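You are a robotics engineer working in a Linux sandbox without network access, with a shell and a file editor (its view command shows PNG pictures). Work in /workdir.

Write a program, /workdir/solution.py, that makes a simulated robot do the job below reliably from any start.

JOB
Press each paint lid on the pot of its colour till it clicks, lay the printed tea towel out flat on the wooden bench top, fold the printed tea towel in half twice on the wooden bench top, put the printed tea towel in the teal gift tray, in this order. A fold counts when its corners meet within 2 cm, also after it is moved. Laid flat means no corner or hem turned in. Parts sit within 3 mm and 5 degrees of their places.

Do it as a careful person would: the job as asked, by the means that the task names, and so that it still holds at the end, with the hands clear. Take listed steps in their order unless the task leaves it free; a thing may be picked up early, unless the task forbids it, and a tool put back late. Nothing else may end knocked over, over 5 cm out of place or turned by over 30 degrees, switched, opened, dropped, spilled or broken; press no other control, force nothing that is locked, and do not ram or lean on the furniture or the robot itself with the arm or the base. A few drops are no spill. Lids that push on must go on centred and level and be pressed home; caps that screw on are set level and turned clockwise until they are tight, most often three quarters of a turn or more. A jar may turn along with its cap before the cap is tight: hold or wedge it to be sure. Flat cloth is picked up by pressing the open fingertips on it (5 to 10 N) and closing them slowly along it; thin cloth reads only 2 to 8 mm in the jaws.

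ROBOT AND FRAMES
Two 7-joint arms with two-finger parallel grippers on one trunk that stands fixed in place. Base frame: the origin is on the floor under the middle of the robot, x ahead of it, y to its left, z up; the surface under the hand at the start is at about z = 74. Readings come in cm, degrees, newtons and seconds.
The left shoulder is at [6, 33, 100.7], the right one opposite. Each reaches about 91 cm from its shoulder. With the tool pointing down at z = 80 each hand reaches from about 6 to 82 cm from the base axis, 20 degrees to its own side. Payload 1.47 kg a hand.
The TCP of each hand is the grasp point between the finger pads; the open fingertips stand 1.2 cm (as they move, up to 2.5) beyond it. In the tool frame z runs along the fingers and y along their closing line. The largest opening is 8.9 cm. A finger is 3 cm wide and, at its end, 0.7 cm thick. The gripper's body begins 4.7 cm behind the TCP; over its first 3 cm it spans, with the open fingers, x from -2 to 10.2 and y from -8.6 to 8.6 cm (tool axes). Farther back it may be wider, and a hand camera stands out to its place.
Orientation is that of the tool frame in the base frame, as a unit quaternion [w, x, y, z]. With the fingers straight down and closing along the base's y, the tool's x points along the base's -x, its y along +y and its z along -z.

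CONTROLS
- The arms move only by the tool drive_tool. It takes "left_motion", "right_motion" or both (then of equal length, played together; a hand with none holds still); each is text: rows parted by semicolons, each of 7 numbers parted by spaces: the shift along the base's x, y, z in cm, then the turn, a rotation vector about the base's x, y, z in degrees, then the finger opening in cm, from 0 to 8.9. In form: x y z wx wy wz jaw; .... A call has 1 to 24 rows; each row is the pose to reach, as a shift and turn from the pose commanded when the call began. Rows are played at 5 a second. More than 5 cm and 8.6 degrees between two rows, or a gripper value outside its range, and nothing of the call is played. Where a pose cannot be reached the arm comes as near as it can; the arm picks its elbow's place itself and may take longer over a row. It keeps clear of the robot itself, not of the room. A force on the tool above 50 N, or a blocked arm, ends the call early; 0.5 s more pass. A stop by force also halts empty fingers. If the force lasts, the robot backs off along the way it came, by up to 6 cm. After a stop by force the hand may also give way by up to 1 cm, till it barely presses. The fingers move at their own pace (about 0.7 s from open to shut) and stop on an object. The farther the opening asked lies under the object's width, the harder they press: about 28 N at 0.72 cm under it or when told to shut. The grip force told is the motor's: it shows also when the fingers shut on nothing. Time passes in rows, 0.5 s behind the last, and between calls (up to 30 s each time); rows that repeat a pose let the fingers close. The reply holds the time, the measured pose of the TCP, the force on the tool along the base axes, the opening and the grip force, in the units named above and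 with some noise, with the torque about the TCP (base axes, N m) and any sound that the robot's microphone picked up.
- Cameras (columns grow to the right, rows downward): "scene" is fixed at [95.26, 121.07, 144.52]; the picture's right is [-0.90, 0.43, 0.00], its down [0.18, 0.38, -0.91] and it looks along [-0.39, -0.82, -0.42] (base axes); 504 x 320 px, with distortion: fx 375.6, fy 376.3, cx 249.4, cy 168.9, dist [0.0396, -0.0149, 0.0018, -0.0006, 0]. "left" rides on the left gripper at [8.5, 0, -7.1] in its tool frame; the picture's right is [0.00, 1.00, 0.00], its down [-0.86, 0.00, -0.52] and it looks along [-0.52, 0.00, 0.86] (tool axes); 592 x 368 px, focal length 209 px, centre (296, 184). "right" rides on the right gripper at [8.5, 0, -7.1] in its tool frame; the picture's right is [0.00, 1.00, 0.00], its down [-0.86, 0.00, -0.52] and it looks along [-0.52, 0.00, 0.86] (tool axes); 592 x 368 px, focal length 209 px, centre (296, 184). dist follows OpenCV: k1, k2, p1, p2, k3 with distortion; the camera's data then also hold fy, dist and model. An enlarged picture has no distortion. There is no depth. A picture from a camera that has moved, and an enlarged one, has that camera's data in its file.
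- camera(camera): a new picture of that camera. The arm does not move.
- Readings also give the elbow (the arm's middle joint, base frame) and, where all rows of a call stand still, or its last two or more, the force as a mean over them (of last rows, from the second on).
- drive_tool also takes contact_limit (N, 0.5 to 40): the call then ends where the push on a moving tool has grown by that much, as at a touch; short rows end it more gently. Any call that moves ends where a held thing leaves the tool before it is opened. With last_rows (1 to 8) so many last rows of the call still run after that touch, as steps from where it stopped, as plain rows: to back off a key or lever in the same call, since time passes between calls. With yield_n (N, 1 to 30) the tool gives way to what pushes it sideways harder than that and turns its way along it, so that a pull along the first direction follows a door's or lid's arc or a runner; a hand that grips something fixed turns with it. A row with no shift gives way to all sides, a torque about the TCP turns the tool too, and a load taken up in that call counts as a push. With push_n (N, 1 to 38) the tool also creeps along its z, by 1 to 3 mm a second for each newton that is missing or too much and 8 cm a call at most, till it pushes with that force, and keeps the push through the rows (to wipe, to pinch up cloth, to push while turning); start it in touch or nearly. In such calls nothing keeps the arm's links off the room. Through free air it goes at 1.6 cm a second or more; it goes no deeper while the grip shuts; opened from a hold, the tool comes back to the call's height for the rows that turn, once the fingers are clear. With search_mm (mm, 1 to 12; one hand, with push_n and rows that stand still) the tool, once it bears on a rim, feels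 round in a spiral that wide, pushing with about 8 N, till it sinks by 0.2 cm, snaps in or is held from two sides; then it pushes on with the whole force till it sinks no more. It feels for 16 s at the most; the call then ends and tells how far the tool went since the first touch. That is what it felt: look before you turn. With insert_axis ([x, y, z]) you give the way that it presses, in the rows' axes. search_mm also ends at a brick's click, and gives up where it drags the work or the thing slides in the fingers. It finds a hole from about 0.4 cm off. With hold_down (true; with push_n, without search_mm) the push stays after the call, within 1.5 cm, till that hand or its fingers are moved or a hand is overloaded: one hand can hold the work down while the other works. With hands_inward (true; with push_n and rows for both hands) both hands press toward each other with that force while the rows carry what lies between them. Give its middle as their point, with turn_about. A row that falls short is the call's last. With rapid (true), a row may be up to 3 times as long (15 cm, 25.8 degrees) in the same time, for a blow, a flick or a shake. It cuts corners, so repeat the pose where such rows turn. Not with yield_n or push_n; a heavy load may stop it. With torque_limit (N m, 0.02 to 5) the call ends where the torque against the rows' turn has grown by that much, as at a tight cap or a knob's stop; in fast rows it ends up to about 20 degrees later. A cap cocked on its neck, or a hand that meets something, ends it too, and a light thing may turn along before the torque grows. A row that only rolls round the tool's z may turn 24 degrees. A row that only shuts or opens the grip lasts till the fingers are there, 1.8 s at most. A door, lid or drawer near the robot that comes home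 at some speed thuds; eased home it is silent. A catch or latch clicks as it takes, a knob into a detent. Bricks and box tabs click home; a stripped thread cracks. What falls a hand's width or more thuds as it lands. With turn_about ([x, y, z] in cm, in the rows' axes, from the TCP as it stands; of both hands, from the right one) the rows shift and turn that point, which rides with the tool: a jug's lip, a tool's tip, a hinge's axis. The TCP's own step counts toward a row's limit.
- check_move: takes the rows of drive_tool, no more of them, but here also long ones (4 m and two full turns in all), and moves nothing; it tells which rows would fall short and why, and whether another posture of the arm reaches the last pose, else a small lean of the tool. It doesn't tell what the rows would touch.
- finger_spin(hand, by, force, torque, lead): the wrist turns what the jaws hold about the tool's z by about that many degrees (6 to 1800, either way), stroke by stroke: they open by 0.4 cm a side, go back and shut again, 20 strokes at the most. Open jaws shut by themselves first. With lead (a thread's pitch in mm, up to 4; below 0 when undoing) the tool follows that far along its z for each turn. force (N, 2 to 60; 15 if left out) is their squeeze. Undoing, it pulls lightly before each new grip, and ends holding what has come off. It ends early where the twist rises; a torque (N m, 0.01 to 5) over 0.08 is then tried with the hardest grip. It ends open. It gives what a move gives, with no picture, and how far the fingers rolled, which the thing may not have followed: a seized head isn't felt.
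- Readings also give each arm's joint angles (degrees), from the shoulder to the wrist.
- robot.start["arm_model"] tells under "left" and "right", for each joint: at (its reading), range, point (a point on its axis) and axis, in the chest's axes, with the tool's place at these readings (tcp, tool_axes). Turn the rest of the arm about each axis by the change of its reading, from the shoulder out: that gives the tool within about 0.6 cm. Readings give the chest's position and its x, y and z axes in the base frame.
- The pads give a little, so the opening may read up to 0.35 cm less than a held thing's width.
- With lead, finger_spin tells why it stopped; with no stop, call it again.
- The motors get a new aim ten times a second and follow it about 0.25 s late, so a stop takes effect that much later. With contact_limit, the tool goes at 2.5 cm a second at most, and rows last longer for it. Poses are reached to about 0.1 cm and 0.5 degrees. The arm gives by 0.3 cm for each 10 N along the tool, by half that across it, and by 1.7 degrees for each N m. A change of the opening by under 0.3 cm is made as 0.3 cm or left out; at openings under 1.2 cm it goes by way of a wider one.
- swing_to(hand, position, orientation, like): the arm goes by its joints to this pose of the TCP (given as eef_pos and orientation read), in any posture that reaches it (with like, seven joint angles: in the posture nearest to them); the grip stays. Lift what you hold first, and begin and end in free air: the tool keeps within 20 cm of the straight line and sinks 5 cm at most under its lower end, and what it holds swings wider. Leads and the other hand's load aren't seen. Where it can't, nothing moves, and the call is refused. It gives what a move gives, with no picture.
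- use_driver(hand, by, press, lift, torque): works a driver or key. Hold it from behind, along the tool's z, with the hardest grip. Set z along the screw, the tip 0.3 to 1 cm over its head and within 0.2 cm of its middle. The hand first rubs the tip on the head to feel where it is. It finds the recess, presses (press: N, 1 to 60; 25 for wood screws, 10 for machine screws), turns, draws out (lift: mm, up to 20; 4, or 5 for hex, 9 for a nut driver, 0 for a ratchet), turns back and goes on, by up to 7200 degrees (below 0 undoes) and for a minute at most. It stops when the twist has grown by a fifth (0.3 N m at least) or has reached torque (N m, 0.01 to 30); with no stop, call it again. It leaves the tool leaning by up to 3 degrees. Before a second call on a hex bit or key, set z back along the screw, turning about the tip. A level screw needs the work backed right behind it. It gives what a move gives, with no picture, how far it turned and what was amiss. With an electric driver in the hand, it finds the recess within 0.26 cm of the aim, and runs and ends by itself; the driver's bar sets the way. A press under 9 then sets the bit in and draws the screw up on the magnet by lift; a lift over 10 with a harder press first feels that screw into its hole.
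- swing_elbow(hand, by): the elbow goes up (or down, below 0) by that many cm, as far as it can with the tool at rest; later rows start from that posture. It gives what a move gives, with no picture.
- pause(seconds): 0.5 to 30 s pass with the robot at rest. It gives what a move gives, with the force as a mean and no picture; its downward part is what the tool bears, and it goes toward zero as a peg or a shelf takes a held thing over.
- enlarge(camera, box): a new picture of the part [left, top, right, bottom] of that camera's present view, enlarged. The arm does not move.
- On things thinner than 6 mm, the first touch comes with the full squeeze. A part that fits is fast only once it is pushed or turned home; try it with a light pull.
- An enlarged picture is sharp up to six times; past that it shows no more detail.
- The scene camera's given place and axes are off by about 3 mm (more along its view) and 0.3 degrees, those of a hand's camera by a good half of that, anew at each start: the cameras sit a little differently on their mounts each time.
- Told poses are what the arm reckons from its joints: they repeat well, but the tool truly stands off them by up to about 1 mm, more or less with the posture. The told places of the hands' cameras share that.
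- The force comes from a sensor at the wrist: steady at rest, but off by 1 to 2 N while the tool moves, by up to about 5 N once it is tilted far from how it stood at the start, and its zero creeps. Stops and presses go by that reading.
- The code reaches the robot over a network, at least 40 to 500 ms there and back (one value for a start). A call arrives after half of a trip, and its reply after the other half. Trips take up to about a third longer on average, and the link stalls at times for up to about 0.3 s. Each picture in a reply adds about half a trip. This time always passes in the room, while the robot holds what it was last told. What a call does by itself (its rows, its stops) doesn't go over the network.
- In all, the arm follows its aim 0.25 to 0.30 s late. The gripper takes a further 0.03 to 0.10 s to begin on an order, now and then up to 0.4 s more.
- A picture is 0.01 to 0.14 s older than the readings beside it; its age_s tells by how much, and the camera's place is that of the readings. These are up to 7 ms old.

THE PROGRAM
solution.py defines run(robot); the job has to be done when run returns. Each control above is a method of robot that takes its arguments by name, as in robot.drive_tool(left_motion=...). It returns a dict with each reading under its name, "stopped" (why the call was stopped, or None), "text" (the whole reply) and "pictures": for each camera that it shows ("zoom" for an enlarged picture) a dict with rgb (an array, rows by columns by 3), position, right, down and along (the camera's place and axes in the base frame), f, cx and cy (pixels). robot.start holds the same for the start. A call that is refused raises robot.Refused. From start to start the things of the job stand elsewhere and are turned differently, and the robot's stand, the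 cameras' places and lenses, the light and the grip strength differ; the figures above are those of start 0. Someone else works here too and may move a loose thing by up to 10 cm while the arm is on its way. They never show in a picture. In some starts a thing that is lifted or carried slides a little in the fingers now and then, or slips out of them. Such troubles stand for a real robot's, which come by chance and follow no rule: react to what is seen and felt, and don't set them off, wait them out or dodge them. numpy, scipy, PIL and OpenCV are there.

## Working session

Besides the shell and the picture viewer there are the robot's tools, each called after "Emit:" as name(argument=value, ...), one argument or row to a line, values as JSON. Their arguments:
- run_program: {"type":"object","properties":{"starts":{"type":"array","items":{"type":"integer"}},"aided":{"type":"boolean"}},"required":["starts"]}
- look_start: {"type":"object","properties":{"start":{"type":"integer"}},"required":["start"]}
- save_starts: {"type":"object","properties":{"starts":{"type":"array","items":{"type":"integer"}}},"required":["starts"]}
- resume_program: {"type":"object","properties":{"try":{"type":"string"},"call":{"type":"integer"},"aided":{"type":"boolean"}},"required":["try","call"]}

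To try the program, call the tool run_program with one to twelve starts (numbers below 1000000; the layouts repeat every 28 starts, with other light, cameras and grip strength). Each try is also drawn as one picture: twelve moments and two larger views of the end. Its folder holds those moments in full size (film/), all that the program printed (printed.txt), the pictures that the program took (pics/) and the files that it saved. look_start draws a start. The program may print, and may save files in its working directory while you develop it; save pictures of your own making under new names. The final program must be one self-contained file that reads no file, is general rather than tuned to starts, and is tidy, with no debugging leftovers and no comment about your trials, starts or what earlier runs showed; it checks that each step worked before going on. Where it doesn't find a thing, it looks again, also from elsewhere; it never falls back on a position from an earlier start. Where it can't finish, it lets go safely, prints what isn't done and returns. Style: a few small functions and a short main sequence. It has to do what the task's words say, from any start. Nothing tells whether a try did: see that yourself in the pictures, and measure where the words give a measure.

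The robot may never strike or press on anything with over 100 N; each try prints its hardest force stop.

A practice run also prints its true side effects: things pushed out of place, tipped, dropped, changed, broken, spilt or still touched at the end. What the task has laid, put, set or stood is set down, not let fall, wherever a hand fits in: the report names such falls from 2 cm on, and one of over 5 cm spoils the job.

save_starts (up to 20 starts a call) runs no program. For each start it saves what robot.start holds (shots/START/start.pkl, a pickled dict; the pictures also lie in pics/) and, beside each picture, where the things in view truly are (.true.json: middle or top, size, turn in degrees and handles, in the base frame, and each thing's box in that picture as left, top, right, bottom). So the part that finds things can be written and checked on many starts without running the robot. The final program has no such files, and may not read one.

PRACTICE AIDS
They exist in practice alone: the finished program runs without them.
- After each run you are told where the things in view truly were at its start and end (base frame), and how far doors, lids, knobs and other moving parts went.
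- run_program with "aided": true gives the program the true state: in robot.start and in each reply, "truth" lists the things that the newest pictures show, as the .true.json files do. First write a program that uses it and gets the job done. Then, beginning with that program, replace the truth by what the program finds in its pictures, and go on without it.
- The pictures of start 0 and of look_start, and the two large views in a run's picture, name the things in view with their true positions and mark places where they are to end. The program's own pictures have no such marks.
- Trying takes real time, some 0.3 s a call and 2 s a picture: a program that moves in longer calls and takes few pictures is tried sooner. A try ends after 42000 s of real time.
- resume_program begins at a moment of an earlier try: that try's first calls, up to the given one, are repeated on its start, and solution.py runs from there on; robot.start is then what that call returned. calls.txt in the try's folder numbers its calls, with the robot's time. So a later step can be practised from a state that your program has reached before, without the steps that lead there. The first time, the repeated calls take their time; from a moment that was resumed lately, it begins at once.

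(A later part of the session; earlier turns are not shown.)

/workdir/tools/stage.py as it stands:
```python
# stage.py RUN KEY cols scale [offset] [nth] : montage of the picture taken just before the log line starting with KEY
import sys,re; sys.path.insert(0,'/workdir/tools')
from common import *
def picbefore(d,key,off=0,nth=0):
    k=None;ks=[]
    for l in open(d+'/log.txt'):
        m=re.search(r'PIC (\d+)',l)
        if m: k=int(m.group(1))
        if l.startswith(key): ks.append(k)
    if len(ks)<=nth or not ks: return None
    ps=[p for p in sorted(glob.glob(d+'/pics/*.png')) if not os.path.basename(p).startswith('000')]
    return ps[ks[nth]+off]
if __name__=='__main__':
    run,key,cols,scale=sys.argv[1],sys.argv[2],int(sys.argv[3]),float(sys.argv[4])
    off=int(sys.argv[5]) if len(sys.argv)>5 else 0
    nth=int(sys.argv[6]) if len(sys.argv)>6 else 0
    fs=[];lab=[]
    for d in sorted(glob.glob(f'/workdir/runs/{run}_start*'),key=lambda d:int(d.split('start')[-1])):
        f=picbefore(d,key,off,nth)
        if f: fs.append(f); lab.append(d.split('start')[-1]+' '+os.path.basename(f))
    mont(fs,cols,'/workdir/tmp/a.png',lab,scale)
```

```bash
cd /workdir; cat src/lidsee.py src/lids.py
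```

```text
LID_RADIUS, LID_HEIGHT = 1.97, 1.2
RIM_INNER, RIM_OUTER, POT_TOP = 1.45, 1.71, TOP + 4.2
HUES = {"red": -1, "orange": 22, "yellow": 45, "green": 130, "blue": 224}
COLOURS = (*HUES, "black")
PAINT_AREA = (15, -100), (90, 15)


def hue_and_saturation(rgb):
    hsv = cv2.cvtColor(np.float32(rgb).reshape(-1, 1, 3) / 255, cv2.COLOR_RGB2HSV).reshape(np.shape(rgb))
    return hsv[..., 0], hsv[..., 1]


def colour_at(plan, i):
    """Names a round patch by its least glaring part."""
    rgb = plan.rgb[norm(plan.xy - plan.xy[i]) < 1.1]
    hue, saturation = hue_and_saturation(rgb[rgb.min(1) <= np.percentile(rgb.min(1), 35)].mean(0))
    name = min(HUES, key=lambda n: abs(nearest_turn(hue - HUES[n], 0)))
    return name if saturation > (0.16 if name == "green" else 0.27) else "black"


def spot_pots(pic):
    """Open pots by colour: white rings, darker inside and outside."""
    plan = Plan(pic, POT_TOP, *PAINT_AREA, 0.15)
    white = np.log(cv2.GaussianBlur(plan.rgb.min(2), (0, 0), 0.7) + 20)
    inside, rim, outside = (plan.around(white, r) for r in (1.1, 1.6, 2.3))
    score = np.sort(np.sqrt(np.clip(rim - inside, 0, 0.5) * np.clip(rim - outside, 0, 0.5)), 0)[:10].mean(0)
    return {colour_at(plan, i): plan.xy[i] for i in plan.peaks(score, 0.23, 2)}


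def spot_lids(pic):
    """Lids by colour: plain discs that stand out from wood."""
    plan = Plan(pic, TOP + LID_HEIGHT, *PAINT_AREA, 0.25)
    rgb = cv2.GaussianBlur(plan.rgb, (0, 0), 0.8)
    colour = lab(rgb) * np.float32([0.6, 1, 1])
    inside = plan.around(colour, 1.45)
    contrast = np.sort(norm(inside - plan.around(colour, 3.0)), 0)[1:5].mean(0)
    hue, saturation = hue_and_saturation(rgb)
    on_wood = plan.around(np.float32((hue < 50) & (saturation > 0.15)), 3.5).mean(0) > 0.35
    score = contrast / (norm(inside - colour).mean(0) + 4) * on_wood * ndi.binary_erosion(plan.seen, iterations=8)
    return {colour_at(plan, i): vec(*plan.xy[i], TOP + LID_HEIGHT) for i in plan.peaks(score, 1.8, 2)}


def round_edge(pic, image, discs, radius, near, far, step):
    """Outward steps of the image along each disc's outline, which lies at height near on the camera's side and far on the other.

    A disc is x, y, z and the lean of its axis as in a pose."""
    axes = Rot.from_rotvec(np.c_[discs[:, 4], -discs[:, 3], 0 * discs[:, 3]], degrees=True).as_matrix()
    out = np.einsum("nij,jk->nki", axes[..., :2], toward(np.arange(0, 360, 7.5)))
    facing = np.einsum("nki,ni->nk", out, pic["position"] - discs[:, :3]) > radius
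    middle = discs[:, None, :3] + np.where(facing, near, far)[..., None] * axes[:, None, :, 2]
    px = project(pic, middle + radius * out)
    way = px - project(pic, middle)
    way *= step / norm(way)[..., None]
    return sample(image, px + way) - sample(image, px - way)


def fit_disc(pic, image, rate, guess, spread):
    """Coarse to fine, from several tilts; returns the disc and how well its outline shows."""
    spread, scale = vec(*spread), pic["f"] / norm(guess[:3] - pic["position"])
    pitch = vec(0, 0, 0, *unit(pic["along"][:2])) * spread
    fits = []
    for disc in np.unique([guess - 1.5 * pitch, guess, guess + 1.5 * pitch], axis=0):
        for blur, shift, lean in ((0.2, 1, 0.2), (0.07, 0.35, 0.6), (0.035, 0.15, 0.3)):
            soft, step = cv2.GaussianBlur(image, (0, 0), blur * scale), 1.2 * blur * scale
            disc = maximise(lambda d: rate(soft, d, step) - 0.002 * norm((d - guess) / (spread + 1e-6)) ** 2, disc, spread * [shift, shift, shift, lean, lean], 9, 160)
        fits.append((disc, rate(soft, disc[None], step)[0]))
    return max(fits, key=lambda fit: fit[1])


def fit_lid(pic, colour, guess, spread):
    def rate(image, discs, step):
        outline, face = (round_edge(pic, image, discs, LID_RADIUS, near, 0.56, step) for near in (-0.6, 0.56))
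        return (np.arcsinh(-outline[..., 0] / 0.08) + 0.1 * np.arcsinh(abs(face[..., 1]) / 0.03)).mean(1) / 3
    image = np.dstack([tint(pic["rgb"], colour), np.log(np.float32(pic["rgb"]).mean(2) + 10)])
    return fit_disc(pic, image, rate, guess, spread)


def tint(rgb, colour):
    """How strongly each pixel shows this colour, whatever the shading."""
    rgb = np.float32(rgb) + 10
    if colour == "black":
        return -0.7 * np.log(rgb[..., 0]) - abs(rgb[..., 0] - rgb[..., 2]) / 150
    return rgb @ np.float32(np.cos(np.radians(HUES[colour] - vec(0, 120, 240)))) / rgb.mean(-1)


def fit_rim(pic, xy):
    def rate(image, discs, step):
        inner, outer = (np.tanh(round_edge(pic, image, discs, r, 0, 0, step) / 50).mean(1) for r in (RIM_INNER, RIM_OUTER))
        return 0.25 * inner - 0.75 * outer
    return fit_disc(pic, np.float32(pic["rgb"].min(2)), rate, vec(*xy, POT_TOP, 0, 0), (0.6, 0.6, 0.2, 0, 0))


LID_HAND = "right"
PAINT_VIEWS = [pose((38, -46), 114, 340), pose((60, -46), 110, 180), pose((45, -68), 108, 250), pose((45, -25), 108, 250), pose((50, -55), 100, 100)]
CLOSE_UP = (176, 115, 416, 264)


class PaintSet:
    """Where the pots and the loose lids were last seen."""

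    def __init__(self, bot):
        self.bot, self.pots, self.lids, self.shut = bot, {}, {}, set()
        self.views = itertools.cycle(PAINT_VIEWS)

    def survey(self, colours):
        for view in itertools.islice(self.views, len(PAINT_VIEWS)):
            self.bot.shift(LID_HAND, (0, 0, max(0, 88 - self.bot.pose(LID_HAND)[2])))
            self.bot.go(LID_HAND, reachable(LID_HAND, view))
            pic = self.bot.look(LID_HAND)
            open_pots = spot_pots(pic)
            self.pots.update(open_pots)
            for colour, lid in spot_lids(pic).items():
                raised = locate(pic, project(pic, lid), POT_TOP)
                if all(norm(raised[:2] - pot) > 2.5 for pot in self.pots.values()):
                    self.lids[colour] = lid
                elif colour not in open_pots:
                    self.lids.setdefault(colour, raised)
            if all(c in self.pots and c in self.lids for c in colours):
                return True
        return False

    def yaw(self):
        """The hand's turn that closes the fingers along the rows of pots."""
        xy = np.array(list(self.pots.values()))
        gaps = [heading(a - b) for a, b in itertools.combinations(xy, 2) if norm(a - b) < 6.3]
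        return np.median([nearest_turn(g, 180, 90) for g in gaps or [0]])


def upright(xy, z, yaw):
    return reachable(LID_HAND, pose(xy, z, yaw), 64.7)


def holds_lid(bot):
    return 3.7 < bot.width(LID_HAND) < 4.35


def finger_room(pic, lid):
    """The turn at which the fingers come down on the plainest ground."""
    plan = Plan(pic, lid[2] - LID_HEIGHT / 2, lid[:2] - 5, lid[:2] + 5, 0.2)
    offset, colour = plan.xy - lid[:2], lab(plan.rgb)
    ground = np.median(colour[abs(norm(offset) - 3.3) < 0.4], 0)

    def clutter(yaw):
        under = (abs(offset @ toward(yaw)) < 1.8) & (abs(abs(offset @ toward(yaw + 90)) - 3.5) < 0.65)
        return max(np.percentile(norm(colour[under] - ground), 95), 9) + abs(yaw - 180) / 30
    return min(range(90, 271, 10), key=clutter)


def fetch_lid(bot, colour, near, yaw):
    bot.go(LID_HAND, upright(near, near[2] + 7.5, yaw), jaw=5.4)
    pic = bot.look(LID_HAND, CLOSE_UP)
    lid, quality = fit_lid(pic, colour, vec(*near, 0, 0), (0.7, 0.7, 0.5, 13, 13))
    log("LIDFIT", colour, lid, quality, TRUTH.get(colour + " paint lid"))
    if quality < 0.42:
        raise Setback("the lid is not where it was")
    yaw = finger_room(pic, lid) if norm(lid[3:]) < 9 else nearest_turn(heading(lid[3:]), 180, 180)
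    bot.go(LID_HAND, upright(lid, lid[2] + 5, yaw))
    bot.go(LID_HAND, upright(lid, lid[2] - 0.9, yaw), step=0.45, contact_limit=3.5)
    depth = lid[2] - bot.pose(LID_HAND)[2]
    if depth > -0.1:
        bot.shift(LID_HAND, (0, 0, np.clip(depth - 0.35, 0.05, 0.5)))
        bot.fingers([LID_HAND], 0)
    if not holds_lid(bot):
        bot.fingers([LID_HAND], 5.4)
        raise Setback("the fingers did not get the lid")
    bot.go(LID_HAND, upright(lid, max(POT_TOP, lid[2]) + 2.5, yaw), step=3)


def seating_pose(bot, colour, paints):
    """Sees lid and pot in one picture; returns the pose that has the lid on the pot's neck."""
    for last in (False, True):
        bot.go(LID_HAND, upright(paints.pots[colour], POT_TOP + 7, paints.yaw()))
        if not holds_lid(bot):
            raise Setback("the lid slipped out")
        pic, hand = bot.look(LID_HAND, CLOSE_UP), bot.pose(LID_HAND)
        rim, quality = fit_rim(pic, paints.pots[colour])
        paint = colour_at(Plan(pic, rim[2], rim[:2] - 1.2, rim[:2] + 1.2, 0.1), (12, 12))
        log("RIMFIT", colour, rim, quality, paint)
        if quality > 0.45 and paint in (colour, "black"):
            break
        if last or not paints.survey([colour]):
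            raise Setback("the pot is not to be seen")
    paints.pots[colour] = rim[:2]
    lid, quality = fit_lid(pic, colour, vec(*advance(hand, -0.3)[:3], 0, 0), (0.3, 0.3, 0.3, 10, 10))
    log("INHAND", colour, lid - hand[[0, 1, 2, 4, 5]], quality, TRUTH.get(colour + " paint lid"))
    if quality < 0.35 or norm(lid[3:]) > 9:
        raise Setback("the lid sits askew in the fingers")
    goal = hand[:3] + rim[:3] - lid[:3]
    return upright(goal, goal[2] - 0.1, hand[3])


def set_lid(bot, goal):
    above = goal + vec(0, 0, 1.0, 0, 0, 0)
    bot.go(LID_HAND, goal + vec(0, 0, 2.5, 0, 0, 0), goal + vec(0, 0, 1.3, 0, 0, 0), above, step=2.5)
    bot.settle(LID_HAND, above)
    bot.go(LID_HAND, goal, step=0.1, contact_limit=3)
    log("SET", bot.pose(LID_HAND) - goal)
    if bot.pose(LID_HAND)[2] > goal[2] + 0.35:
        bot.fingers([LID_HAND], 0, 0, push_n=6, search_mm=2.5)
    bot.fingers([LID_HAND], 4.7)
    bot.shift(LID_HAND, (0, 0, 2.5), step=1.3)


def press_lid(bot):
    """Presses with the shut fingertips, harder step by step and without side force, till the lid clicks."""
    bot.fingers([LID_HAND], 0)
    bot.go(LID_HAND, upright(bot.pose(LID_HAND), POT_TOP + 2.2, bot.pose(LID_HAND)[3]))
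    zero = bot.force(LID_HAND)
    bot.shift(LID_HAND, (0, 0, -2), step=0.25, contact_limit=4)
    clicked = bot.heard("snap", "click")
    while not clicked and bot.force(LID_HAND)[2] < 40 and bot.pose(LID_HAND)[2] > POT_TOP:
        bot.shift(LID_HAND, (*(bot.force(LID_HAND) - zero)[:2] / 40, -0.3))
        clicked = bot.heard("snap", "click")
    bot.shift(LID_HAND, (0, 0, 4), step=2)
    return clicked


def lay_aside(bot, paints):
    """Sets the held lid down on bare bench, where it lies level."""
    spot = np.mean(list(paints.pots.values()), 0) + (-3, 17)
    while any(norm(spot - lid[:2]) < 8 for lid in paints.lids.values()):
        spot[1] += 2
    bot.go(LID_HAND, upright(spot, POT_TOP + 5, 180))
    bot.go(LID_HAND, upright(spot, TOP, 180), step=0.45, contact_limit=5)
    bot.fingers([LID_HAND], 4.5, 5.4)


def shut_pot(bot, paints, colour, yaw):
    if not (colour in paints.pots and colour in paints.lids or paints.survey([colour])):
        raise Setback("lid or pot not found")
    fetch_lid(bot, colour, paints.lids[colour], yaw)
    set_lid(bot, seating_pose(bot, colour, paints))
    paints.lids[colour] = vec(*paints.pots[colour], POT_TOP)
    if press_lid(bot):
        paints.shut.add(colour)


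def shut_pots(bot):
    """Returns the colours whose pots are still open."""
    paints = PaintSet(bot)
    paints.survey(COLOURS)
    for colour in sorted(COLOURS, key=lambda c: paints.pots.get(c, [99])[0]):
        for yaw in (180, 180, 260, 100, 220, 140):
            try:
                shut_pot(bot, paints, colour, yaw)
            except Setback as trouble:
                log("SETBACK", colour, trouble)
                paints.lids.pop(colour, None)
                if holds_lid(bot):
                    lay_aside(bot, paints)
            if colour in paints.shut:
                break
    return set(COLOURS) - paints.shut
```

```bash
cd /workdir; cat tools/fs.py; for s in 1 4 13 20 24 25 27 2 32; do echo == $s; grep -E "^(HELD 1|LAID 1|ENDS 1)" runs/013_start$s/log.txt | tail -3 | sed 's/TW //; s/\], \[/ | /g; s/[][,]//g' | cut -c1-200; done
```

```text
# fs.py RUN layers [starts]: corner bookkeeping through a fold
import sys,re,glob,numpy as np
L=sys.argv[2]
for d in sorted(glob.glob(f'/workdir/runs/{sys.argv[1]}_*'),key=lambda d:d):
    if len(sys.argv)>3 and d.split('start')[-1] not in sys.argv[3].split(','): continue
    P={};out=[]
    for l in open(d+'/log.txt'):
        for h,p in re.findall(r'([lr]) n=\d+ (\[[^\]]*\])',l): P[h]=np.array(eval(p))
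        w=l.split()
        if len(w)>1 and w[0] in('ENDS','HELD','TAILS','LAID') and w[1]==L:
            c=np.array(eval(re.search(r'TW (\[\[.*\]\])',l).group(1)))
            seen=re.findall(r'\[[-\d.]+, [-\d.]+\]',l.split('TW')[0])
            out.append('  %-5s hand %s seen %s true %s'%(w[0],P['l'][:3].round(1).tolist(),' '.join(seen[-2:]),' '.join('(%.1f %.1f %.1f)'%(*x[:2],x[2]-74) for x in c)))
    if out: print(d[14:]); print('\n'.join(out))
== 1
ENDS 1 3.0 36.02 6.25 35.26 -28.64 83.7 5.5 75.6 | 84.3 -28.8 74.1 | 35.3 -28.5 74.9 | 36.1 6.5 74.2 1.0 top 75.6
HELD 1 True 0.29 0.19 83.6 5.4 75.6 | 84.0 -29.0 74.1 | 38.2 -28.4 77.9 | 39.0 6.1 78.0 0.96 top 79.1
LAID 1 59.14 5.29 60.83 -29.43 59.2 8.1 74.7 | 59.4 -26.5 74.1 | 58.7 -26.6 75.0 | 57.9 8.3 75.0 0.51 top 75.6
== 4
ENDS 1 3.0 30.52 4.92 28.87 -30.52 28.9 -30.1 74.1 | 30.8 5.1 74.1 | 79.5 2.5 75.3 | 78.5 -31.6 74.1 1.0 top 75.6
HELD 1 True 0.28 0.28 31.7 -30.2 76.6 | 33.4 5.0 76.5 | 79.4 2.7 75.3 | 78.3 -31.7 74.1 0.97 top 77.9
LAID 1 54.65 3.09 55.95 -32.24 55.1 -30.8 75.6 | 54.5 3.8 75.8 | 55.1 3.6 74.4 | 55.3 -31.0 74.1 0.51 top 75.8
== 13
ENDS 1 3.0 26.77 19.57 26.36 -15.44 74.8 -16.8 75.7 | 75.1 17.9 75.6 | 26.8 19.6 74.5 | 26.9 -14.9 74.3 1.0 top 75.7
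HELD 1 True 0.29 0.19 74.4 -17.0 75.6 | 74.8 17.8 75.6 | 29.7 19.4 77.4 | 29.3 -14.5 78.5 0.96 top 78.5
LAID 1 54.56 15.83 56.9 -18.97 56.5 -16.9 74.8 | 54.0 17.7 74.4 | 54.7 17.6 74.6 | 55.7 -16.5 75.6 0.5 top 75.8
== 20
ENDS 1 3.0 26.32 11.11 26.02 -24.2 26.2 10.6 74.1 | 27.0 -24.0 75.8 | 75.2 -25.3 74.1 | 74.4 8.4 75.1 1.0 top 75.8
HELD 1 True 0.29 0.19 29.2 10.6 76.8 | 28.9 -24.0 78.3 | 74.9 -25.3 74.1 | 74.2 8.5 75.1 0.97 top 78.3
LAID 1 54.51 7.32 57.72 -28.03 54.4 8.6 76.1 | 56.3 -25.8 74.1 | 56.7 -25.4 74.1 | 54.6 9.0 74.8 0.51 top 76.1
== 24
ENDS 1 3.0 26.52 7.55 26.19 -27.95 74.7 -27.9 75.5 | 74.5 6.6 75.6 | 26.7 7.0 75.1 | 26.9 -27.1 75.1 1.0 top 75.6
HELD 1 True 0.2 0.29 74.5 -28.1 75.5 | 74.2 6.8 75.6 | 29.4 6.9 77.8 | 29.0 -26.8 78.0 0.97 top 78.1
LAID 1 56.35 6.07 56.15 -29.53 56.4 -29.7 74.7 | 56.1 5.3 74.6 | 55.5 4.9 74.5 | 55.6 -28.7 74.5 0.52 top 75.7
== 25
ENDS 1 3.0 34.97 16.16 35.42 -19.04 35.2 -18.5 74.1 | 35.3 16.5 74.1 | 84.1 15.9 74.6 | 83.9 -17.1 76.0 0.99 top 76.0
HELD 1 True 0.23 0.23 38.3 -18.6 76.5 | 37.9 16.4 76.6 | 83.7 16.4 74.5 | 83.7 -17.0 75.9 0.96 top 78.0
LAID 1 57.52 15.83 59.24 -19.48 58.5 -17.9 75.9 | 57.7 16.9 75.7 | 58.3 15.7 74.1 | 58.3 -18.0 74.6 0.51 top 75.9
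== 27
ENDS 1 3.0 35.26 4.13 35.47 -30.93 35.4 -31.0 74.1 | 35.6 4.0 74.1 | 84.8 4.4 74.2 | 83.9 -29.6 75.5 1.0 top 75.5
HELD 1 True 0.25 0.25 38.3 -31.0 76.5 | 38.1 4.0 76.6 | 84.3 4.8 74.1 | 83.5 -29.7 75.5 0.96 top 77.9
LAID 1 58.74 7.17 57.53 -28.03 57.5 -29.1 76.0 | 57.6 5.7 76.1 | 58.8 5.7 74.1 | 58.1 -28.7 74.9 0.51 top 76.1
== 2
LAID 1 54.56 -4.22 54.46 -39.0 54.1 -39.1 76.0 | 54.2 -4.2 75.8 | 55.1 -4.8 75.2 | 54.8 -39.1 75.1 0.51 top 76.0
ENDS 1 3.0 30.48 -5.7 26.08 -39.85 75.7 -8.4 75.1 | 73.0 -37.9 74.1 | 26.2 -40.0 74.1 | 31.6 -5.6 75.5 0.87 top 76.5
HELD 1 True 0.2 0.2 76.0 -8.7 75.1 | 72.8 -38.1 74.1 | 29.2 -38.6 78.6 | 33.4 -5.8 77.4 0.83 top 78.6
== 32
```

```bash
cd /workdir; grep -n -A12 "^def release" src_012/cloth.py; grep -n -A8 "^def lay_edge" src_012/cloth.py; for d in runs/012_*; do echo == $d; grep -E "^(HELD 1|LAID 1|VIEW_flat [1-9])" $d/log.txt | head -4 | sed 's/\[(.*)\]//; s/TW //; s/\], \[/ | /g; s/[][,]//g' | cut -c1-200; done
```

```text
129:def release(bot, outs):
130-    """Opens outward only, so that the hem between the fingers falls flat, and lifts the hands."""
131-    rows = {}
132-    for h, out in outs.items():
133-        way, back = rotation(bot.pose(h)).apply([[0, 1, 0], [0, 0, -1]])
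134-        way *= np.sign(way[:2] @ out)
135-        rows[h] = [[*(way * jaw / 2 + back * rise), 0, 0, 0, jaw] for jaw, rise in ((1.3, 0), (2, 0), (2.7, 0), (3.4, 0), (3.4, 0.2), (3.4, 2), (3.4, 6))]
136-    bot.play(rows)
137-
138-
139-def grip_spots(bench, scene, hand):
140-    points = scene.xy[ndi.distance_transform_edt(scene.cloth) * scene.cell > 2.6]
141-    return points[bench.free(points) & (abs(norm(points - SHOULDER[hand][:2]) - 49) < 29) & (SIDE[hand] * (points[:, 1] - bench.lane) > -20)]
268:def lay_edge(bot, middle, height, span, yaws, across, out, reach=level_reach):
269-    """Brings the held edge down there, moving outward, and lets it go."""
270-    goal = abreast(middle - out * HEM, height + 0.25, span, yaws, across, reach)
271-    carry(bot, *({h: p + vec(*(-back * out), rise, 0, 0, 0) for h, p in goal.items()} for back, rise in ((2, 3), (0, 1.2), (0, 0.4), (0, 0))), step=2.5)
272-    release(bot, dict.fromkeys(HANDS, out))
273-
274-
275-def comb_out(bot, bench, yaws, span):
276-    """Hangs the towel in front of the bench and draws it up over the edge, away from the robot."""
== runs/012_start1
== runs/012_start13
== runs/012_start18
== runs/012_start2
== runs/012_start20
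== runs/012_start24
== runs/012_start25
VIEW_flat 1 False 2 1.05  82.2 -18.9 74.3 | 83.4 15.7 75.1 | 34.3 16.4 74.3 | 33.9 -18.7 74.1 0.99 top 75.5
HELD 1 True 0.23 0.23 82.3 -19.1 74.2 | 83.0 15.8 75.1 | 36.8 15.6 77.9 | 36.6 -18.6 76.5 0.95 top 77.9
VIEW_flat 2 False 2 0.98  74.2 -18.9 74.1 | 74.2 15.8 74.1 | 34.7 15.7 75.2 | 34.3 -18.5 74.1 0.91 top 75.6
HELD 1 True 0.23 0.23 74.0 -18.9 74.1 | 74.2 15.8 74.1 | 36.9 15.5 77.8 | 37.1 -18.4 76.6 0.87 top 78.1
== runs/012_start27
VIEW_flat 1 False 0 0.85  50.2 -40.7 74.4 | 84.5 -34.4 74.9 | 80.8 5.8 74.3 | 52.4 8.3 74.1 0.85 top 77.7
VIEW_flat 2 False 2 0.93  83.5 -27.4 74.2 | 84.0 4.1 74.1 | 41.9 11.6 74.1 | 35.6 -22.3 74.1 0.89 top 77.4
== runs/012_start32
VIEW_flat 1 False 2 0.86  30.4 -26.6 74.2 | 41.4 6.6 74.1 | 76.8 2.0 74.1 | 79.1 -30.9 75.3 0.8 top 77.0
HELD 1 True 0.24 0.19 33.8 -26.8 79.2 | 43.4 5.5 76.5 | 76.9 2.2 74.1 | 79.0 -31.0 75.3 0.78 top 79.2
VIEW_flat 2 False 2 0.95  29.5 -30.6 74.4 | 31.1 2.9 74.1 | 68.0 2.9 74.1 | 70.5 -31.3 74.1 0.88 top 75.7
HELD 1 True 0.24 0.24 32.6 -30.6 77.3 | 33.9 3.0 76.5 | 67.9 2.9 74.2 | 70.5 -31.3 74.1 0.83 top 77.8
== runs/012_start4
== runs/012_start53
VIEW_flat 1 False 1 0.82  43.1 3.6 74.3 | 33.9 -10.5 74.4 | 80.8 -25.6 74.7 | 81.6 1.5 74.1 0.77 top 77.4
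== runs/012_start7
VIEW_flat 1 False 2 1.03  30.2 -9.1 74.4 | 30.9 -43.3 76.0 | 78.2 -44.9 75.1 | 78.8 -11.1 74.2 0.98 top 76.0
HELD 1 True 0.29 0.21 33.3 -9.6 76.5 | 32.8 -42.7 79.0 | 78.3 -44.8 75.0 | 78.9 -11.0 74.1 0.93 top 79.0
VIEW_flat 2 False 2 0.96  30.0 -10.6 74.1 | 29.7 -43.1 75.8 | 71.0 -45.9 74.1 | 70.1 -12.6 74.1 0.9 top 75.8
HELD 1 True 0.32 0.21 33.2 -10.4 76.8 | 32.3 -42.7 78.6 | 71.0 -45.9 74.1 | 70.1 -12.7 74.2 0.87 top 78.6
```

```bash
cd /workdir; sed -n 275,320p src_012/cloth.py; grep -n -A14 "^HELD 1" runs/012_start25/log.txt | head -24 | cut -c1-250; cat tools/mv.py | head -40
```

```text
def comb_out(bot, bench, yaws, span):
    """Hangs the towel in front of the bench and draws it up over the edge, away from the robot."""
    x, y = bench.edge, bench.lane
    far = max(x + 4, 27) + LONG
    carry(bot, abreast(vec(x + 8, y + 2), 26, span - 1, yaws), abreast(vec(x - 5, y), LONG + 2, span, yaws))
    bot.look("scene"); log("HANG", TW())
    carry(bot, *(abreast(vec(a, y), z, span, yaws) for a, z in ((x - 5, LONG - 10), (x + 26, 7), (far - 8, 4))), step=3.8)
    lay_edge(bot, vec(far, y), 0.9, span, yaws, Y, X, reachable)


def swing_out(bot, bench, yaws, span):
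    """Swings the hanging towel's tail away from the robot and lays the rest down toward it."""
    x, y = max(bench.edge + 3, 26), bench.lane
    far = abreast(vec(x + 42, y), LONG, span, yaws)
    carry(bot, abreast(vec(x + 12, y), 28, span, yaws), {h: p - vec(13, 0, -1, 0, 0, 0) for h, p in far.items()})
    carry(bot, far, abreast(vec(x + 14, y), 9, span, yaws), abreast(vec(x + 8, y), 4, span, yaws))
    lay_edge(bot, vec(x, y), LAYER, span, yaws, Y, -X)


def flatten(bot, bench):
    combed = False
    for turn in range(8):
        scene = bench.overview()
        near = [c for c in scene.corners(0.6) if c.long[0] > 0.85 and abs(c.xy[1] - bench.lane + c.short[1] * SHORT / 2) < 9]
        log("VIEW_flat", turn, scene.lies_flat(), len(near), scene.cloth.sum() * 0.04 / 1680, [(np.round(c.xy, 1).tolist(), round(c.flaw, 2)) for c in scene.corners(1)], TW())
        if scene.lies_flat() or GOOD_ENOUGH(turn):
            return scene
        if len(near) == 2:
            take_edge(bot, bench, scene, NEAR_EDGE)
            (swing_out if combed else comb_out)(bot, bench, FACING, SPAN)
            combed = not combed
        else:
            comb_out(bot, bench, *take_short_edge(bot, bench, scene))
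            combed = True
    raise Setback("the towel does not lie flat")


def fold(bot, bench, scene, edge, farthest):
    """Turns the edge over onto the opposite one, having drawn that back to the farthest place that suits."""
    across = scene.axis(edge.across)
    way = right_of(across)
    tails = {h: scene.corner(way, SIDE[h] * across) for h in HANDS}
    span = take_edge(bot, bench, scene, edge)
    span = SPAN if edge.layers == 1 else span
    drag = way * max(0, (tails["left"] + tails["right"]) @ edge_way(edge) / 2 - farthest)
    tails = {h: xy - drag for h, xy in tails.items()}
99:HELD 1 True 0.23 0.23 TW [[82.3, -19.1, 74.2], [83.0, 15.8, 75.1], [36.8, 15.6, 77.9], [36.6, -18.6, 76.5]] 0.95 top 77.9
100-#77 [1505] t=169.7  l n=14 [62.99, 14.59, 122.98, 269.83, 38.42, -10.39] F[-1.6, 1.9, -0.3] w0.23 j7=103 | r n=14 [63.11, -17.41, 123.01, 90.0, 36.89, 8.17] F[-0.7, 0.3, -0.4] w0.23 j7=105 |   
101-#78 [1558] t=173.5  l n=16 [42.02, 14.67, 77.98, 270.08, 0.16, 0.16] F[-0.3, -0.2, 0.0] w0.23 j7=126 | r n=16 [41.94, -17.38, 78.02, 89.92, -0.08, 0.08] F[-0.3, 0.5, 0.2] w0.23 j7=114 |   
102-#79 [1584] t=175.4  l n=6 [36.4, 14.54, 74.31, 270.16, -0.32, -0.16] F[0.2, 0.0, 0.6] w0.23 j7=130 | r n=6 [36.46, -17.37, 74.3, 90.32, -0.08, 0.08] F[0.1, 0.1, 0.3] w0.23 j7=117 |   
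103-#80 [1604] t=177.4  l n=7 [34.75, 14.51, 80.41, 270.08, -0.08, -0.24] F[-0.4, 0.0, 0.0] w3.36 j7=104 | r n=7 [34.74, -17.4, 80.36, 90.32, 0.24, -0.08] F[-0.3, 0.4, 0.6] w3.36 j7=114 |   
104-#81 [1611] t=180.4  l n=12 [47.99, 25.04, 115.97, 179.66, 0.46, 0.11] F[-0.2, -0.2, -0.1] w8.87 j7=8 | r n=12 [58.02, -9.44, 107.98, 89.84, 0.08, -0.24] F[-0.2, -0.1, 0.2] w8.87 j7=117 |   
105-#82 [1613] PIC 17 left [[74.2, -18.9, 74.1], [74.2, 15.8, 74.1], [34.7, 15.7, 75.2], [34.3, -18.5, 74.1]] 0.91 75.6
106-TRAYSEEN [44.73, 37.57] [22.24, 29.47] 1.56 [44.9, 37.5, 74.4] -88.0
107-#83 [1615] PIC 18 right [[74.2, -18.9, 74.1], [74.2, 15.8, 74.1], [34.7, 15.7, 75.2], [34.3, -18.5, 74.1]] 0.91 75.6
108-VIEW_flat 2 False 2 0.98 [([34.2, -19.2], np.float64(0.0)), ([34.2, 15.8], np.float64(0.0))] TW [[74.2, -18.9, 74.1], [74.2, 15.8, 74.1], [34.7, 15.7, 75.2], [34.3, -18.5, 74.1]] 0.91 top 75.6
109-#84 [1623] t=184.4  l n=12 [37.18, 14.26, 83.98, 270.0, -0.08, 0.08] F[-0.4, -0.2, -0.4] w8.87 j7=106 | r n=12 [36.93, -17.73, 83.93, 89.35, -0.16, 0.16] F[0.3, 0.1, -0.3] w8.87 j7=112 |   
110-#85 [1624] PIC 19 left [[74.2, -18.9, 74.1], [74.2, 15.8, 74.1], [34.7, 15.7, 75.2], [34.3, -18.5, 74.1]] 0.91 75.6
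111-#86 [1625] PIC 20 right [[74.2, -18.9, 74.1], [74.2, 15.8, 74.1], [34.7, 15.7, 75.2], [34.3, -18.5, 74.1]] 0.91 75.6
112-ENDS 1 3.0 [33.96, 15.76] [34.23, -18.95] TW [[74.2, -18.9, 74.1], [74.2, 15.8, 74.1], [34.7, 15.7, 75.2], [34.3, -18.5, 74.1]] 0.91 top 75.6
113-#87 [1629] t=186.1  l n=4 [34.91, 14.25, 75.52, 269.84, 1.7, -0.25] F[-0.1, 0.1, 0.0] w4.23 j7=118 | r n=4 [35.18, -17.35, 75.56, 90.49, 1.86, -0.07] F[0.3, -0.2, 0.0] w4.23 j7=117 |   
--
122:HELD 1 True 0.23 0.23 TW [[74.0, -18.9, 74.1], [74.2, 15.8, 74.1], [36.9, 15.5, 77.8], [37.1, -18.4, 76.6]] 0.87 top 78.1
123-#94 [1763] t=195.8  l n=13 [25.93, 14.6, 124.01, 269.84, 0.08, -0.08] F[0.2, -0.2, -0.6] w0.23 j7=105 | r n=13 [26.0, -17.49, 123.97, 89.6, -0.41, -0.24] F[0.7, 0.2, 0.0] w0.23 j7=116 |   
124-#95 [1765] PIC 23 scene [[19.9, -18.9, 78.4], [19.0, 15.0, 77.6], [26.0, 15.8, 125.2], [25.9, -18.4, 124.0]] 0.12 125.5
125-HANG TW [[19.9, -18.9, 78.4], [19.0, 15.0, 77.6], [26.0, 15.8, 125.2], [25.9, -18.4, 124.0]] 0.12 top 125.5
126-#96 [1835] t=200.8  l n=21 [75.16, 14.63, 77.95, 270.16, 3.73, -0.97] F[-0.2, 0.1, -0.4] w0.23 j7=119 | r n=21 [75.01, -17.32, 77.99, 90.16, 2.19, 0.57] F[0.0, 0.5, -0.6] w0.23 j7=106 |   
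127-#97 [1864] t=202.7  l n=6 [80.52, 14.6, 75.25, 269.67, 15.68, -4.03] F[-0.6, 1.1, -0.3] w0.23 j7=120 | r n=6 [80.57, -17.39, 75.16, 90.33, 13.72, 2.88] F[0.1, 0.1, 0.1] w0.23 j7=105 |   
128-#98 [1884] t=205.5  l n=7 [80.46, 14.97, 81.34, 269.75, 15.59, -4.1] F[-0.7, 1.2, -0.1] w3.39 j7=119 | r n=7 [80.81, -17.74, 81.33, 90.16, 13.8, 2.94] F[0.1, 0.1, 0.3] w3.36 j7=104 |   
129-#99 [1895] t=209.3  l n=12 [48.13, 24.96, 116.12, 180.23, 0.23, -0.11] F[-0.3, -0.5, -0.3] w8.87 j7=27 | r n=12 [58.04, -9.44, 108.02, 89.84, 0.0, 0.0] F[0.1, 0.1, 0.1] w8.87 j7=117 |   
# mv.py RUN start:KEY[:off[:nth]],... cols scale [z] [x0 y0 x1 y1]: plan views with masks, corners, truth
import sys; sys.path.insert(0,'/workdir/tools')
from stage import *
G=src('base','geom','dev','clothsee')
def edge_of(d):
    for l in open(d+'/log.txt'):
        if l.startswith('BENCH'): return float(l.split()[3])
    return 22.3
def truth_of(f):
    d=os.path.dirname(os.path.dirname(f))
    ps=[p for p in sorted(glob.glob(d+'/pics/*.png')) if not os.path.basename(p).startswith('000')]
    t=d+'/truth%03d.json'%ps.index(f)
    return {x['name']:x for x in json.load(open(t))} if os.path.exists(t) else {}
def draw(f,z=74.2,area=((12,-55),(100,45)),edge=None,cell=0.2):
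    d=os.path.dirname(os.path.dirname(f))
    pic=loadpic(f); S=G['Scene'](pic,z,((max(area[0][0],edge or edge_of(d)),area[0][1]),area[1]),cell)
    im=np.uint8(S.rgb[:,:,::-1]).copy()
    P=lambda xy:tuple(int(round(v)) for v in ((np.array(xy[:2])-S.low)/S.cell)[::-1])
    cs,_=cv2.findContours(np.uint8(S.cloth),cv2.RETR_LIST,cv2.CHAIN_APPROX_NONE); cv2.drawContours(im,cs,-1,(0,255,0),1)
    try:
        for c in S.corners(1):
            col=(0,0,255) if c.flaw<.25 else (0,160,255)
            cv2.line(im,P(c.xy),P(c.xy+c.long*6),col,1); cv2.line(im,P(c.xy),P(c.xy+c.short*3),col,1)
    except Exception as e: print(e)
    for c in truth_of(f).get('printed tea towel',{}).get('own_corners',[]): cv2.circle(im,P(c),3,(255,0,255),1)
    return im[::-1,::-1].copy()
if __name__=='__main__':
    run,keys,cols,scale=sys.argv[1:5]
    z=float(sys.argv[5]) if len(sys.argv)>5 else 74.2
    area=((12,-55),(100,45)) if len(sys.argv)<7 else np.array(list(map(float,sys.argv[6:10]))).reshape(2,2)
    ims=[];lab=[]
    for k in keys.split(','):
        a=k.split(':'); d=f'/workdir/runs/{run}_start{a[0]}' if run!='-' else glob.glob(f'/workdir/runs/{a[0]}_*')[0]
        f=picbefore(d,a[1],*map(int,a[2:]))
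        if f: ims.append(draw(f,z,area)); lab.append(k)
    mont(ims,int(cols),'/workdir/tmp/a.png',lab,float(scale))
```

```bash
cd /workdir; grep -vE "^(#[0-9]+ \[[0-9]+\] (t=|PIC)|TRAYSEEN|Z_|PRESS)" runs/013_start7/log.txt | sed 's/np.float64//g; s/TW //; s/\], \[/ | /g; s/[][,]//g' | cut -c1-230 | head -50
```

```text
VARIANT 1.0 {1: (3.0 3.4 3.8) 2: (4.0 2.8 3.2) 4: (4.6 3.0 3.6)}
BENCH 27.0 -27.66 27.3
VIEW_flat 0 False 0 0.33  73.3 24.8 74.1 | 66.1 23.2 74.1 | 70.7 19.8 74.8 | 71.8 24.1 75.3 0.21 top 80.3
FETCHED 45.1 -19.9 74.5 | 58.2 -22.2 75.2 | 75.8 -11.4 74.2 | 54.5 -8.3 75.7 0.29 top 78.6
TIP 3.0 56.92  0.21 3.5 29.4 48.6 39.6 46.7 27.8 0.5 10.5
TIP 3.4 55.97  0.21 3.4 29.3 48.5 39.5 46.3 26.9 0.4 9.7
EARS 61.17 -16.88 29.37 (61.5 -16.9 (0.0) -12) 41.3 26.3 0.3 29.9 43.1 15.8 29.9 0.3
NOTE U30.9/5.8/-0.16
TAUT 32.8 -49.4 74.1 | 35.3 -33.1 74.1 | 40.7 -10.5 101.3 | 41.1 -42.3 101.0 0.23 top 103.4
HANG 15.2 -45.5 77.9 | 16.3 -11.4 77.6 | 22.1 -12.0 124.2 | 22.0 -44.7 124.1 0.15 top 126.3
VIEW_flat 1 False 2 1.04 (29.9 -40.9 (0.0)) (30.3 -5.6 (0.0)) (79.4 -39.8 (0.0)) (80.9 -7.2 (0.33)) 30.5 -40.8 74.1 | 30.6 -5.8 74.2 | 79.5 -6.0 74.1 | 79.5 -39.7 74.1 0.99 top 75.1
ENDS 1 3.0 30.58 -5.87 30.36 -41.26 30.5 -40.8 74.1 | 30.6 -5.8 74.2 | 79.5 -6.0 74.1 | 79.5 -39.7 74.1 0.99 top 75.1
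HELD 1 True 0.25 0.29 33.4 -40.6 76.5 | 33.5 -5.9 76.6 | 79.4 -5.9 74.1 | 79.5 -39.9 74.1 0.94 top 78.0
HANG 21.8 -44.6 124.0 | 22.0 -10.2 123.7 | 16.7 -11.3 78.3 | 18.1 -44.7 78.5 0.12 top 125.3
VIEW_flat 2 False 2 1.06 (31.0 -5.3 (0.0)) (31.8 -41.0 (0.0)) (81.8 -39.4 (0.0)) (81.5 -7.7 (0.82)) 80.5 -39.8 75.6 | 79.5 -5.1 75.5 | 31.5 -5.7 74.7 | 32.5 -40.6 75.4 1.0 top 75.6
ENDS 1 3.0 31.26 -5.31 32.13 -40.72 80.5 -39.8 75.6 | 79.5 -5.1 75.5 | 31.5 -5.7 74.7 | 32.5 -40.6 75.4 1.0 top 75.6
HELD 1 True 0.25 0.21 80.5 -39.8 75.6 | 79.2 -5.0 75.5 | 34.3 -6.6 78.5 | 35.1 -40.3 78.3 0.95 top 78.5
HANG 27.9 -43.9 77.3 | 25.3 -9.6 78.0 | 22.0 -11.6 125.9 | 22.1 -44.8 125.8 0.11 top 125.9
VIEW_flat 3 False 2 1.06 (29.6 -39.8 (0.0)) (30.5 -4.4 (0.0)) (79.3 -40.4 (0.0)) (81.7 -7.2 (0.26)) 30.0 -40.0 74.1 | 30.9 -4.9 74.1 | 79.8 -5.3 75.0 | 79.6 -40.1 74.1 1.0 top 75.3
ENDS 1 3.0 30.9 -4.86 30.0 -40.06 30.0 -40.0 74.1 | 30.9 -4.9 74.1 | 79.8 -5.3 75.0 | 79.6 -40.1 74.1 1.0 top 75.3
HELD 1 True 0.25 0.29 32.8 -39.8 76.6 | 33.9 -4.9 76.7 | 79.8 -5.3 75.0 | 79.5 -40.2 74.1 0.96 top 78.1
TAILS 1 56.0 -10.16 56.0 -45.16 54.5 -8.67 55.5 -43.39 32.0 47.5 -44.9 81.0 | 47.5 -10.2 81.2 | 54.3 -8.6 75.0 | 55.8 -43.3 74.1 0.53 top 82.6
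LAID 1 55.09 -9.94 57.3 -45.08 56.0 -43.2 75.5 | 54.7 -8.8 75.5 | 54.5 -8.5 74.1 | 55.9 -43.3 74.1 0.51 top 75.9
VIEW_fold 1 ((43.10000228881836 -25.75970458984375) (36.99999237060547 26.199996948242188) 90.0) 56.0 -43.2 75.5 | 54.7 -8.8 75.5 | 54.5 -8.5 74.1 | 55.9 -43.3 74.1 0.51 top 75.9
ENDS 2 4.0 54.7 -8.76 30.3 -8.36 56.0 -43.2 75.5 | 54.7 -8.8 75.5 | 54.5 -8.5 74.1 | 55.9 -43.3 74.1 0.51 top 75.9
HELD 2 True 0.68 0.68 55.8 -43.1 75.5 | 53.5 -15.6 82.7 | 53.5 -15.2 80.5 | 55.6 -43.2 74.1 0.42 top 82.7
TAILS 2 55.19 -26.19 30.79 -26.19 56.29 -25.49 31.6 -26.79 18.6 56.4 -25.1 75.5 | 54.2 -17.7 82.7 | 54.2 -17.8 80.5 | 56.2 -25.2 74.1 0.26 top 82.8
LAID 2 55.32 -23.78 29.41 -25.94 56.7 -25.2 74.8 | 55.5 -26.8 75.6 | 55.4 -25.6 75.1 | 56.2 -25.4 74.1 0.26 top 77.5
VIEW_fold 2 ((43.70000076293945 -17.159706115722656) (18.599998474121094 26.19999885559082) 90.0) 56.7 -25.2 74.8 | 55.5 -26.8 75.6 | 55.4 -25.6 75.1 | 56.2 -25.4 74.1 0.26 top 77.5
ENDS 4 4.6 56.7 -26.66 31.0 -27.86 56.7 -25.2 74.8 | 55.5 -26.8 75.6 | 55.4 -25.6 75.1 | 56.2 -25.4 74.1 0.26 top 77.5
SETBACK a hand fell short 'put_in_tray' 'take_edge' 'pinch' 'carry'
VIEW_flat 0 False 0 0.28 (57.9 -24.7 (0.49)) 56.7 -25.2 74.8 | 55.5 -26.8 75.6 | 55.4 -25.6 75.1 | 56.2 -25.4 74.1 0.26 top 77.5
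SETBACK the towel is not to be seen 'flatten' 'take_diagonal' 'take_tip' 'farthest' 'points'
VIEW_flat 0 False 0 0.18  54.9 -43.7 74.1 | 51.9 -47.0 74.1 | 53.0 -49.7 74.1 | 54.4 -44.1 74.8 0.16 top 80.9
SETBACK the towel is not to be seen 'flatten' 'take_diagonal' 'take_tip' 'farthest' 'points'
VIEW_flat 0 False 0 0.21  44.9 -44.6 74.1 | 48.7 -37.8 74.1 | 45.5 -31.4 74.3 | 39.3 -47.1 74.3 0.2 top 80.1
SETBACK the towel is not to be seen 'flatten' 'take_diagonal' 'take_tip' 'farthest' 'points'
```

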